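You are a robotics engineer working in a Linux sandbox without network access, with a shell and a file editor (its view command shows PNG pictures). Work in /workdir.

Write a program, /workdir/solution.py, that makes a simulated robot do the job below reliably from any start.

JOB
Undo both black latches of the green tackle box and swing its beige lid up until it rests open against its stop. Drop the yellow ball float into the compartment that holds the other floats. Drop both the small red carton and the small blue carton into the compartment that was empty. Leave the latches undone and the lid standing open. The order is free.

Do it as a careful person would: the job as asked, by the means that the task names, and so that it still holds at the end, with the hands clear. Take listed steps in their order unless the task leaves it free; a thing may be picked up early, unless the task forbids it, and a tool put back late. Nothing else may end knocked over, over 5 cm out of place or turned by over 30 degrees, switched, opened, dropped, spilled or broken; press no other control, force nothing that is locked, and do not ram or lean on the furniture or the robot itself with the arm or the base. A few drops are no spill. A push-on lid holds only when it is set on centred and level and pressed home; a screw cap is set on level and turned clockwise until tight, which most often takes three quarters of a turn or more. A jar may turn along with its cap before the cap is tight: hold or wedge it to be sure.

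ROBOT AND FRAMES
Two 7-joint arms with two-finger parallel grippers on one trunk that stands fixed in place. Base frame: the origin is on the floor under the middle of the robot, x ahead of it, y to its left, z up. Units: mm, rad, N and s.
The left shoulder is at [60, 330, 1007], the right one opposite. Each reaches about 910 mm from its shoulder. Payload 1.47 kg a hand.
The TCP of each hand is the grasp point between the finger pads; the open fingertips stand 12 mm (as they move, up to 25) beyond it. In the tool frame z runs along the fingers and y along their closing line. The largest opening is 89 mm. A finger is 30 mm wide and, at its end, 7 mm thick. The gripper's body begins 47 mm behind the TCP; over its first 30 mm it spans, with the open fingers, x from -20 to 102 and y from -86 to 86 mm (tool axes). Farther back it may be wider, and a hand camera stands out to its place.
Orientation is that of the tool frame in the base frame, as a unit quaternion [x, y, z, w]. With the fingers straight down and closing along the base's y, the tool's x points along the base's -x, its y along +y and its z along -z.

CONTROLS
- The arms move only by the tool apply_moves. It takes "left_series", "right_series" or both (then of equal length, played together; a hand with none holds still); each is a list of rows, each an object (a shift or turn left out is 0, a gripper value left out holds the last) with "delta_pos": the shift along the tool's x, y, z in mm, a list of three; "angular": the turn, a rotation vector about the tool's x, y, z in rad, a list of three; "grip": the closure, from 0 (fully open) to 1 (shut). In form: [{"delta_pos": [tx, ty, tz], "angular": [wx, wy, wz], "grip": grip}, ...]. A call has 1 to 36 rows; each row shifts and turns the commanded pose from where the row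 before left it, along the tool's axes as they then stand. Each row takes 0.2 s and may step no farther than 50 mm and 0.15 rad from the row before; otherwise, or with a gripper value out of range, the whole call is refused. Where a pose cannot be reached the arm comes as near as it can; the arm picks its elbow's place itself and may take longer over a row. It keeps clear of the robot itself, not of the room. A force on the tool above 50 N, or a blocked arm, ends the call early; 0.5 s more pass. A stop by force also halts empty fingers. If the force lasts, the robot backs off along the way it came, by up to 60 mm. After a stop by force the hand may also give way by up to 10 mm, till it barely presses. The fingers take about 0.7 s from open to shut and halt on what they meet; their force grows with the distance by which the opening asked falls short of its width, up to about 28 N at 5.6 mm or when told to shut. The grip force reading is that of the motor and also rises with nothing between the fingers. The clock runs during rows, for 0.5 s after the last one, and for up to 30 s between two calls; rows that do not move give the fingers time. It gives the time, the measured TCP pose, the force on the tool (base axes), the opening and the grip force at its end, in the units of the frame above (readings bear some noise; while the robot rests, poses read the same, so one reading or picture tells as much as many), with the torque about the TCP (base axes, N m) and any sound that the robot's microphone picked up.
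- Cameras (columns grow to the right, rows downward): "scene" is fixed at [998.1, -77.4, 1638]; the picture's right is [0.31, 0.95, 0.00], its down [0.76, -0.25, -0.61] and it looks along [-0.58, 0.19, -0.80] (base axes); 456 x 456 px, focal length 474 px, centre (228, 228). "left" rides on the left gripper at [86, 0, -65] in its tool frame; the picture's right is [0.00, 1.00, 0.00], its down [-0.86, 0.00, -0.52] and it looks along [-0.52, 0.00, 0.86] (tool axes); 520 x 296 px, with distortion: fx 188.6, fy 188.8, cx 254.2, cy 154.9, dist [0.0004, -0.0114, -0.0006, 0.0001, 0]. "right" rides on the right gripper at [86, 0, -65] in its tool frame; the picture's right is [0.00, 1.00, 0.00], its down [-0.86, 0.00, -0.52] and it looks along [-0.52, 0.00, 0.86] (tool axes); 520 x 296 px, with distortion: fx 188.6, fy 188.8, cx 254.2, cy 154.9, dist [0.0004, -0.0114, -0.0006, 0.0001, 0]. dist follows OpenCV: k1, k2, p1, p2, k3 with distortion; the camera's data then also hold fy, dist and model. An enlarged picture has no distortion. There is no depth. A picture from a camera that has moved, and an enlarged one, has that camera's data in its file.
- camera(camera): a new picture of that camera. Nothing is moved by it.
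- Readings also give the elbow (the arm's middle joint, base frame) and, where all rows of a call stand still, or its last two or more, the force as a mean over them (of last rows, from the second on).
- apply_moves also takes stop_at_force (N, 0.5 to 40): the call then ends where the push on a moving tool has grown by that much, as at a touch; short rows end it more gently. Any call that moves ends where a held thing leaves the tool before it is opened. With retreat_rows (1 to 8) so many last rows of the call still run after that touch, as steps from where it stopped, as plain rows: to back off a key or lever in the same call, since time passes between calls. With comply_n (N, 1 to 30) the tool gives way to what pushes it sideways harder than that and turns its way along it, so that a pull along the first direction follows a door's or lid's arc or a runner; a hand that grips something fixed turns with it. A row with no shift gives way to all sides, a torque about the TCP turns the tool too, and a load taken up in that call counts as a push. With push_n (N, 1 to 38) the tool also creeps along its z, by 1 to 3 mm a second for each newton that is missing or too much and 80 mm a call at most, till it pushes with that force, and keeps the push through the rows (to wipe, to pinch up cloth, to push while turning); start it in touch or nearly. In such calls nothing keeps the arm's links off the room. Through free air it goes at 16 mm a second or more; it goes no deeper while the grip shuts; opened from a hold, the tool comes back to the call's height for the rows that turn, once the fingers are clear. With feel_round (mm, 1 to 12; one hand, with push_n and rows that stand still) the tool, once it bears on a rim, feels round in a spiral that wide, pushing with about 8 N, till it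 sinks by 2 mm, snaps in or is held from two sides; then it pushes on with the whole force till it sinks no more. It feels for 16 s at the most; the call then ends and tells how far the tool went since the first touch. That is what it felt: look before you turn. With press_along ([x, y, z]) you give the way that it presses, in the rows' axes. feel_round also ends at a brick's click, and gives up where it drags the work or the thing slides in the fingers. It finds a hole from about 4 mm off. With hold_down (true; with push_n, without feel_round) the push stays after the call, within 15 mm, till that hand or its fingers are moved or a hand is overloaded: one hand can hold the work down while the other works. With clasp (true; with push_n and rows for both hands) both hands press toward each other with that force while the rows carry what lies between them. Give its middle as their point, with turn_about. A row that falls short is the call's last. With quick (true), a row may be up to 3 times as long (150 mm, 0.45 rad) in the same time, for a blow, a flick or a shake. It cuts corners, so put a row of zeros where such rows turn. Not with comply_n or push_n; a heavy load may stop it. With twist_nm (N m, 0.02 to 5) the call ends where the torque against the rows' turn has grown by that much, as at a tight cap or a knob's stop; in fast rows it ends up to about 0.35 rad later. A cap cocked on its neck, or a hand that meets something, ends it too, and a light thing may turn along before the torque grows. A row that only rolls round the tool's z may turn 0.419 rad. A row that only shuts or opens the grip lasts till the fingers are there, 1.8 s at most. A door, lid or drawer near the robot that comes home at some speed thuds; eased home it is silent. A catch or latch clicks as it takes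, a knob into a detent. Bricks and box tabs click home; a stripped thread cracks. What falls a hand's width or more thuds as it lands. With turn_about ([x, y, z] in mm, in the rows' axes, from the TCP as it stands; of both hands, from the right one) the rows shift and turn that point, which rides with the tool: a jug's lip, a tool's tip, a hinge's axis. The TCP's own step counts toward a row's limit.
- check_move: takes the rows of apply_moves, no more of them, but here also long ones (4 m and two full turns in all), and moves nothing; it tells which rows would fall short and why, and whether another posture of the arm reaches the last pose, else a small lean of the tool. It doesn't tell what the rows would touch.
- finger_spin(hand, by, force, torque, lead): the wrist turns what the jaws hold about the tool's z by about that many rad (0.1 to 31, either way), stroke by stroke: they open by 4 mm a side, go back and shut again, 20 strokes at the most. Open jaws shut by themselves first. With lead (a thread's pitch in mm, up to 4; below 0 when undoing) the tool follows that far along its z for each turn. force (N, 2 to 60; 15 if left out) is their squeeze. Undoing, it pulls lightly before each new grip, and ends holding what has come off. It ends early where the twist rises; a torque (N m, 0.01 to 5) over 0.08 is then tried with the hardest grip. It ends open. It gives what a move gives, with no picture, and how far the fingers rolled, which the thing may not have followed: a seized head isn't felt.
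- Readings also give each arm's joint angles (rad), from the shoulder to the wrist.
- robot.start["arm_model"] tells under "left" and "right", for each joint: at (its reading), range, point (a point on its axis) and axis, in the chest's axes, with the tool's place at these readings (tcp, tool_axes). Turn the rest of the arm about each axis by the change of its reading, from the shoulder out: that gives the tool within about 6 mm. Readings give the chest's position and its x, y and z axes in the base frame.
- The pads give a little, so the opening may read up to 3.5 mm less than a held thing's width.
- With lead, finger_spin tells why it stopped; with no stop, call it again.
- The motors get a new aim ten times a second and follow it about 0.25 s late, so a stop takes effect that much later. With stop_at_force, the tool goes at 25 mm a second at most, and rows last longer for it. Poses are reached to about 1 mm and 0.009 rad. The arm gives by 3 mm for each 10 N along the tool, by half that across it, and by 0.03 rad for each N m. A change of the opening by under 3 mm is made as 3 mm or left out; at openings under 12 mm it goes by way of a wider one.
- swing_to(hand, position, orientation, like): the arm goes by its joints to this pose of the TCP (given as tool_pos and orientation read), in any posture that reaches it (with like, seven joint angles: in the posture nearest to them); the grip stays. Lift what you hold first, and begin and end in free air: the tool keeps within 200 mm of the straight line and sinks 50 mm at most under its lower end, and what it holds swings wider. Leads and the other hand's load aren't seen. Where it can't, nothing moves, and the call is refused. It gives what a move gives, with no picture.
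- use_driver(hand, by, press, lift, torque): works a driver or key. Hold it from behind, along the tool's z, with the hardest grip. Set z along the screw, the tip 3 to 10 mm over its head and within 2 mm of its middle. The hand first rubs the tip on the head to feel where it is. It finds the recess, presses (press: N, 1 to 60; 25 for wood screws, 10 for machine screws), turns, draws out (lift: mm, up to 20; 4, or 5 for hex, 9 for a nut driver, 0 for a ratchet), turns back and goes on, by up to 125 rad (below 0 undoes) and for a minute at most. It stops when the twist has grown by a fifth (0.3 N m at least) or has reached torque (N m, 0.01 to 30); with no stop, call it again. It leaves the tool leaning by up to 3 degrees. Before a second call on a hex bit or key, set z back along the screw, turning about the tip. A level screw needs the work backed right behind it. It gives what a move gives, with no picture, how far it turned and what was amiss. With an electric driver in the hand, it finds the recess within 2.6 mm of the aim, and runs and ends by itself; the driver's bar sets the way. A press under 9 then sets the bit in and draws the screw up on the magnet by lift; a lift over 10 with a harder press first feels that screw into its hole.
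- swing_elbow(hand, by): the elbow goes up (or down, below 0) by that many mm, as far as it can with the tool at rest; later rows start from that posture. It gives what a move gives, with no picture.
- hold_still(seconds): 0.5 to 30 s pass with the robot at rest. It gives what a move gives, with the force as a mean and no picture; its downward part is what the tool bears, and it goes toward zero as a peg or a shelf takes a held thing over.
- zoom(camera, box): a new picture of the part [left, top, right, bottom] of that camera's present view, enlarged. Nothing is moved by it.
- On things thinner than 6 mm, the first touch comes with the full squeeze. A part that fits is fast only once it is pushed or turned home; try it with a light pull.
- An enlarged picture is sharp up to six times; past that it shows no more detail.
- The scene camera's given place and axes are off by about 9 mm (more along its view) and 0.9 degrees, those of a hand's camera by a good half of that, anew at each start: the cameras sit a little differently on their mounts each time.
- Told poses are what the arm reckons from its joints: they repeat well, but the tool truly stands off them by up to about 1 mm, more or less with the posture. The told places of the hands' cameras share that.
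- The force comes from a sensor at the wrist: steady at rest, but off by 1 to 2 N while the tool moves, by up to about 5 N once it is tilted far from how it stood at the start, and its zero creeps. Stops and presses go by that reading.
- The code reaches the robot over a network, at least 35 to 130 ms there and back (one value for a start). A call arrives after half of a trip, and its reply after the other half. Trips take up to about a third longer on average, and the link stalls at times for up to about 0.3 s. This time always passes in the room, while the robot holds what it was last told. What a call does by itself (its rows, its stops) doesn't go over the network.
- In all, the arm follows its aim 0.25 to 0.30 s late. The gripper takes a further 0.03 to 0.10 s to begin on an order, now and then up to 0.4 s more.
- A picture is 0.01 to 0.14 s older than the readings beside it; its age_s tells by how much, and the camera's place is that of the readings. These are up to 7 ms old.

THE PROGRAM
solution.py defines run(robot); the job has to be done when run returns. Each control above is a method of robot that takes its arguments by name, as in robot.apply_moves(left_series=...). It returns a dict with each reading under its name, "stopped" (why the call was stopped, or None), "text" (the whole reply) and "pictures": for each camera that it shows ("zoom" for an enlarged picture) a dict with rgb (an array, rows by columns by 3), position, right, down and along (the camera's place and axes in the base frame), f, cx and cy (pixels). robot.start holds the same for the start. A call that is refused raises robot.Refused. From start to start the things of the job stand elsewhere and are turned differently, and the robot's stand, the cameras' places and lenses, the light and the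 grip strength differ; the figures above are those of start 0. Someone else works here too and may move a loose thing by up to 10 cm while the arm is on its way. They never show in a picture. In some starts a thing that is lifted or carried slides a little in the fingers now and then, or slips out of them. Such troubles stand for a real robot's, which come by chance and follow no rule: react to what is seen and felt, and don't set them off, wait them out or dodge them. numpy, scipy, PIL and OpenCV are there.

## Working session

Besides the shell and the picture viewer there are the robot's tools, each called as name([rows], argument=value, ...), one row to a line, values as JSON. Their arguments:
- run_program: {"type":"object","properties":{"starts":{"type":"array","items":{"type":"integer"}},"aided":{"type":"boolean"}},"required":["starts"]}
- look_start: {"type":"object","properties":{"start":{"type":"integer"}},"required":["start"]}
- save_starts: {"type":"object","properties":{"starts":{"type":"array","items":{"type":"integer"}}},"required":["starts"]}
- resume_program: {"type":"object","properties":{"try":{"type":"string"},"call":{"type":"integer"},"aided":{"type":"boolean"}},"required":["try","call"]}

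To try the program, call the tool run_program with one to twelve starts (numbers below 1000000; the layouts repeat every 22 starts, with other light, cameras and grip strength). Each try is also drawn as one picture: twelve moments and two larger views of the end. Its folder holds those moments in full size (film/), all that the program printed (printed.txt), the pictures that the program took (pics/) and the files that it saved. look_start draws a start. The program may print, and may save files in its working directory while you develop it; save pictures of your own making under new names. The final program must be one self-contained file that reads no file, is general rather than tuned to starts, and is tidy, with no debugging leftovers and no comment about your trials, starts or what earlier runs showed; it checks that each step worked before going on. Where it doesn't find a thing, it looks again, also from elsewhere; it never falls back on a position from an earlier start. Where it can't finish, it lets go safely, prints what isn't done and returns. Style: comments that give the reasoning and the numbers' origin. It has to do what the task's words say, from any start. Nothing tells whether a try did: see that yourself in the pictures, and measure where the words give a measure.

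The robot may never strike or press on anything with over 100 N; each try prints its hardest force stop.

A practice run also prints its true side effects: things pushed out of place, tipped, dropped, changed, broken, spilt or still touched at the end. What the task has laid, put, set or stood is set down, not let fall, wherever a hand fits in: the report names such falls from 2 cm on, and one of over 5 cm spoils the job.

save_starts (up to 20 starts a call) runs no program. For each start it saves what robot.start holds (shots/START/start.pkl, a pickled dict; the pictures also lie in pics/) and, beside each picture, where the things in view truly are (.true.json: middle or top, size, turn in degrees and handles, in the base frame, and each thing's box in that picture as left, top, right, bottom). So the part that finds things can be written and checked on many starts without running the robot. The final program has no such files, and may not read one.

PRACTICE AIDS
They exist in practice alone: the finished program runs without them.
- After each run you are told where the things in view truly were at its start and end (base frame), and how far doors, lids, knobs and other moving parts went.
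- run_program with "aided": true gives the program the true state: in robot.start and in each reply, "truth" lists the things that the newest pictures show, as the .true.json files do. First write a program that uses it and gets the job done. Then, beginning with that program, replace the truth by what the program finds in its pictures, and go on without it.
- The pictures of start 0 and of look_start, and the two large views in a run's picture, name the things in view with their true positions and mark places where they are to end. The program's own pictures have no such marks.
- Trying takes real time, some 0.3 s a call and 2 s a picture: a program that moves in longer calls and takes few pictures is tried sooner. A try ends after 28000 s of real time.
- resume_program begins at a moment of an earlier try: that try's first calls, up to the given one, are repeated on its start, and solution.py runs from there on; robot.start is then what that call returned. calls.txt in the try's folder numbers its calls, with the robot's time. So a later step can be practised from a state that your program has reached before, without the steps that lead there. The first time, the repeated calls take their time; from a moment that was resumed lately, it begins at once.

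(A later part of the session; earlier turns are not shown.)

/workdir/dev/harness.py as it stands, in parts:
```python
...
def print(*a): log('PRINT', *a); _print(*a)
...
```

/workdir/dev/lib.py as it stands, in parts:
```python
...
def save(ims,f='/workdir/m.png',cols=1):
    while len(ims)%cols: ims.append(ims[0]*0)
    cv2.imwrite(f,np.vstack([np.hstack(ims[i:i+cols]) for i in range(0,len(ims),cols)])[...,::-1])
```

View /tmp/m3019.png

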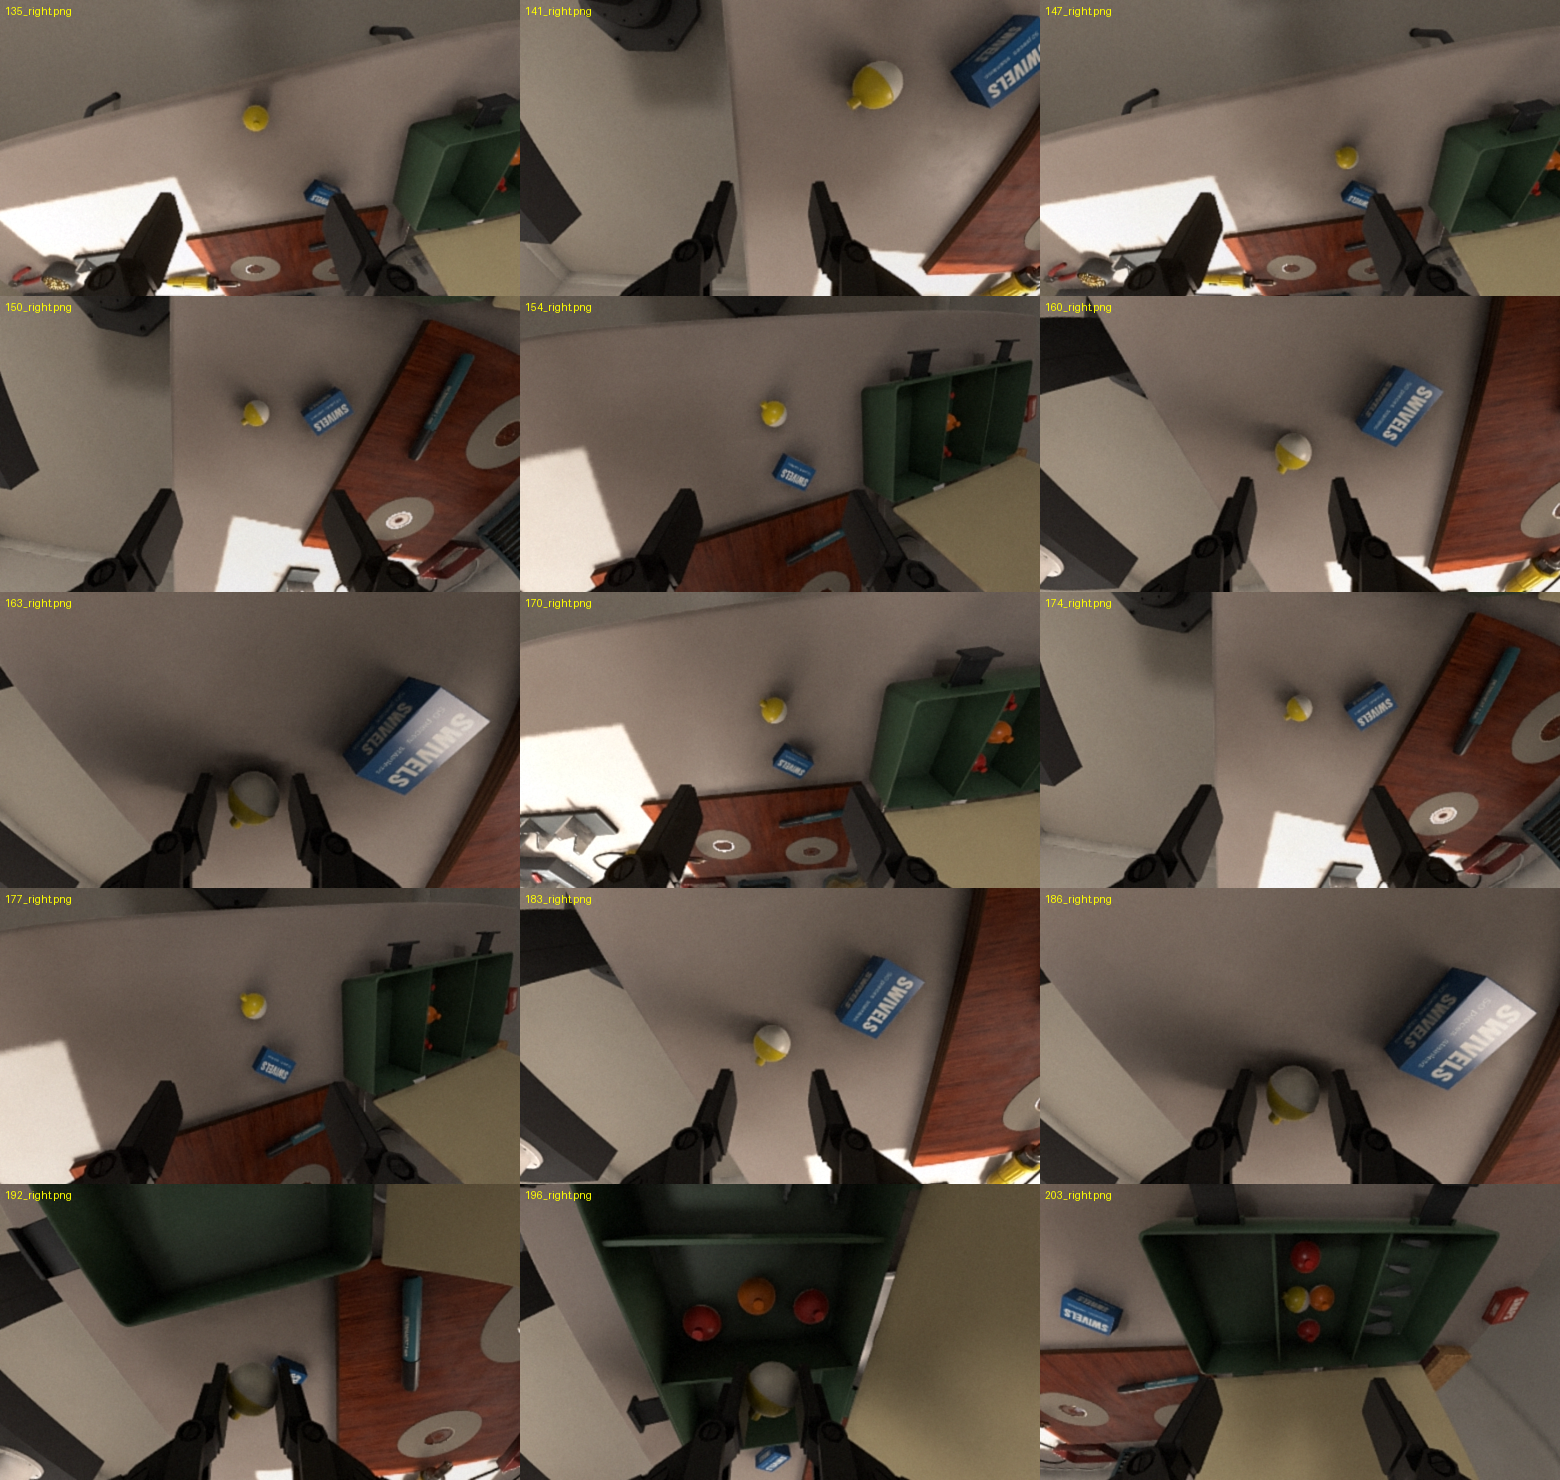

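```bash
cd /workdir && cat > /tmp/retry.py <<'EOF'
from PIL import Image, ImageDraw
import glob, os, json, numpy as np
rows=[]
for r in ('043_start3004','043_start3008','044_start3017','044_start3018'):
    fs=[f for f in sorted(glob.glob(f'/workdir/runs/{r}/pics/*.png')) if 'scene' not in f]
    z=[json.load(open(f[:-4]+'.json'))['position'] for f in fs]
    # a retry: a low pre-grasp picture followed by a high one without a grasp picture in between
    idx=[i for i in range(19,len(fs)-1) if z[i][2]<935 and z[i+1][2]>960 and z[i-1][2]>960]
    print(r,[(os.path.basename(fs[i]),z[i]) for i in idx])
    i=idx[0] if idx else 20
    rows.append([(r,fs[j]) for j in (i-1,i,i+1)])
W=Image.new('RGB',(520*3,296*4))
for a,row in enumerate(rows):
    for b,(r,f) in enumerate(row):
        im=Image.open(f).convert('RGB'); ImageDraw.Draw(im).text((5,5),r[-4:]+' '+os.path.basename(f),fill='yellow'); W.paste(im,(520*b,296*a))
W.save('/tmp/retry.png')
EOF
python3 /tmp/retry.py
```

```text
043_start3004 [('176_right.png', [545.6, -197.3, 911.9])]
043_start3008 [('138_right.png', [671.4, -389.3, 913.0])]
044_start3017 [('180_right.png', [481.4, -134.1, 911.8])]
044_start3018 [('142_right.png', [544.3, -273.4, 913.1])]
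```

View /tmp/retry.png

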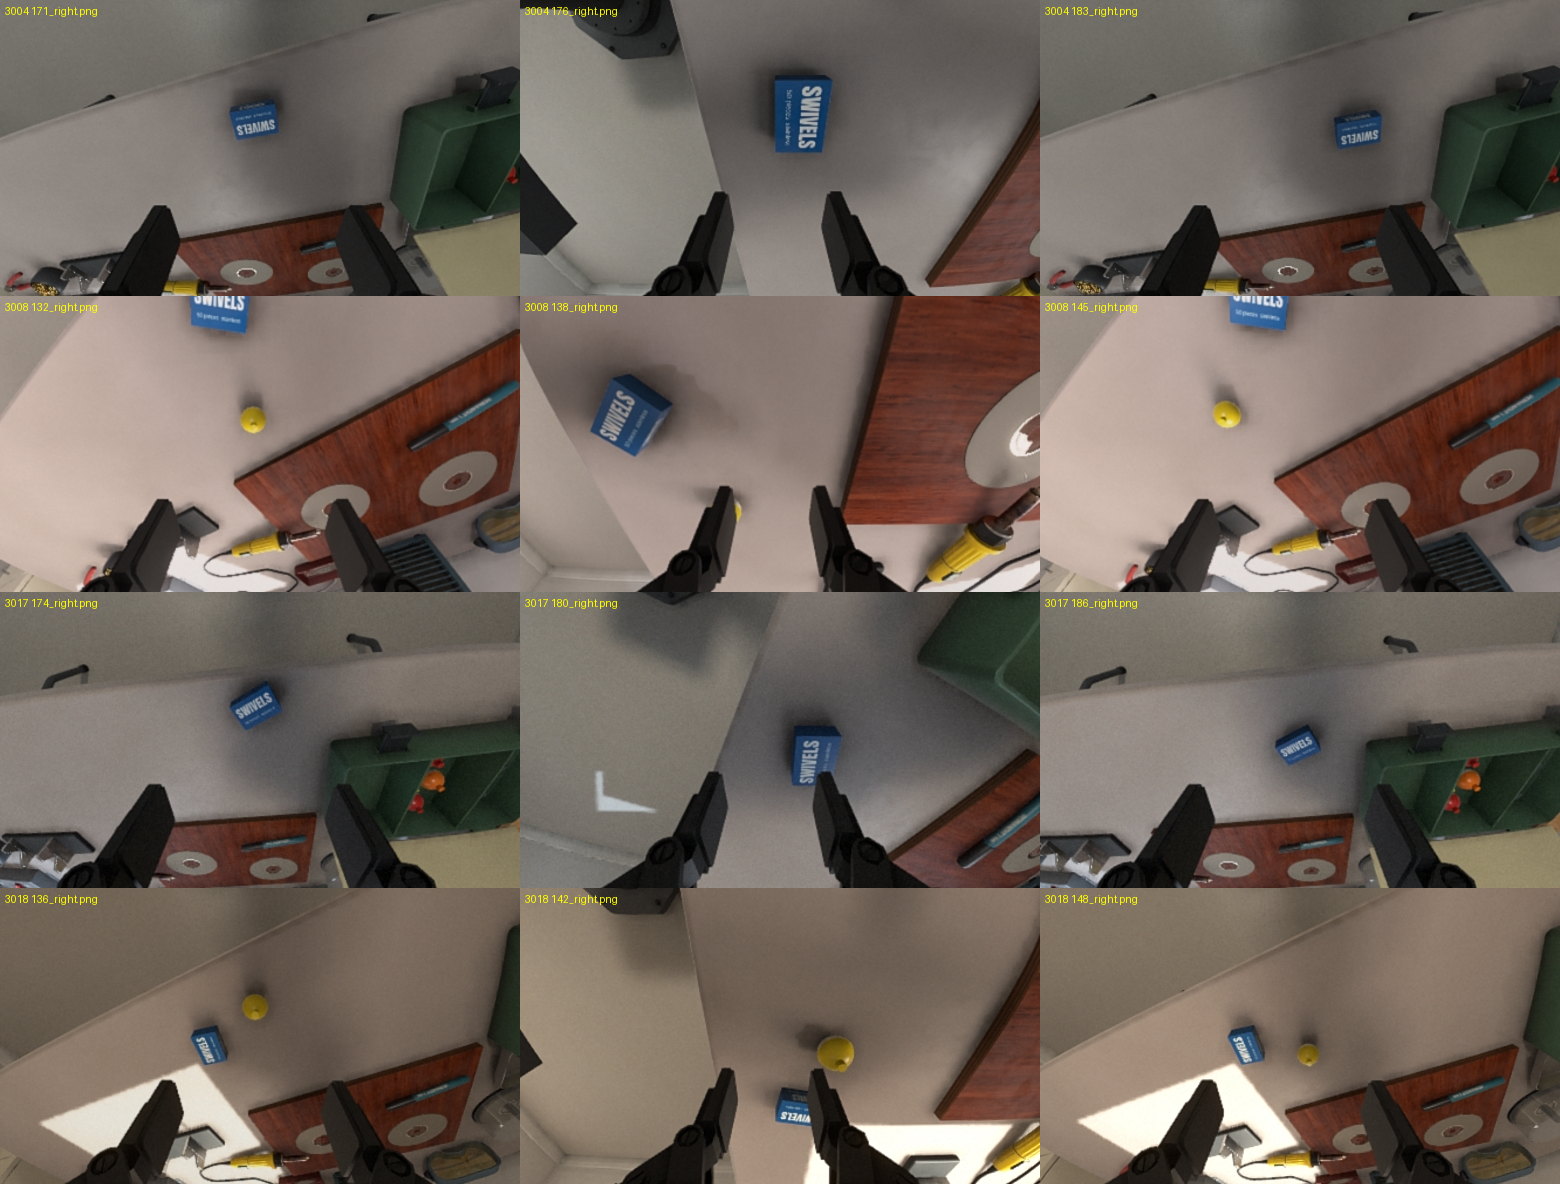

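```bash
cd /workdir && md5sum solution.py dev/final_candidate_3.py runs/044_start3021/solution.py runs/043_start3000/solution.py && tail -12 solution.py && cat runs/04[34]_start*/printed.txt | sort | uniq -c
```

```text
bb8ad3f21ba84678f8ca95e2d172e8fe  solution.py
bb8ad3f21ba84678f8ca95e2d172e8fe  dev/final_candidate_3.py
bb8ad3f21ba84678f8ca95e2d172e8fe  runs/044_start3021/solution.py
bb8ad3f21ba84678f8ca95e2d172e8fe  runs/043_start3000/solution.py
                self.park(hand)


def run(robot):
    job = Job(robot)
    try:
        job.do()
    except (Trouble, robot.Refused) as trouble:
        print(f"giving up, since {trouble}")
    job.withdraw()
    undone = job.undone()
    print("not done: " + ", ".join(undone) if undone else "all done")
     22 all done
      2 trying the blue carton again, since it no longer lies where it was seen
      4 trying the yellow float again, since it no longer lies where it was seen
```

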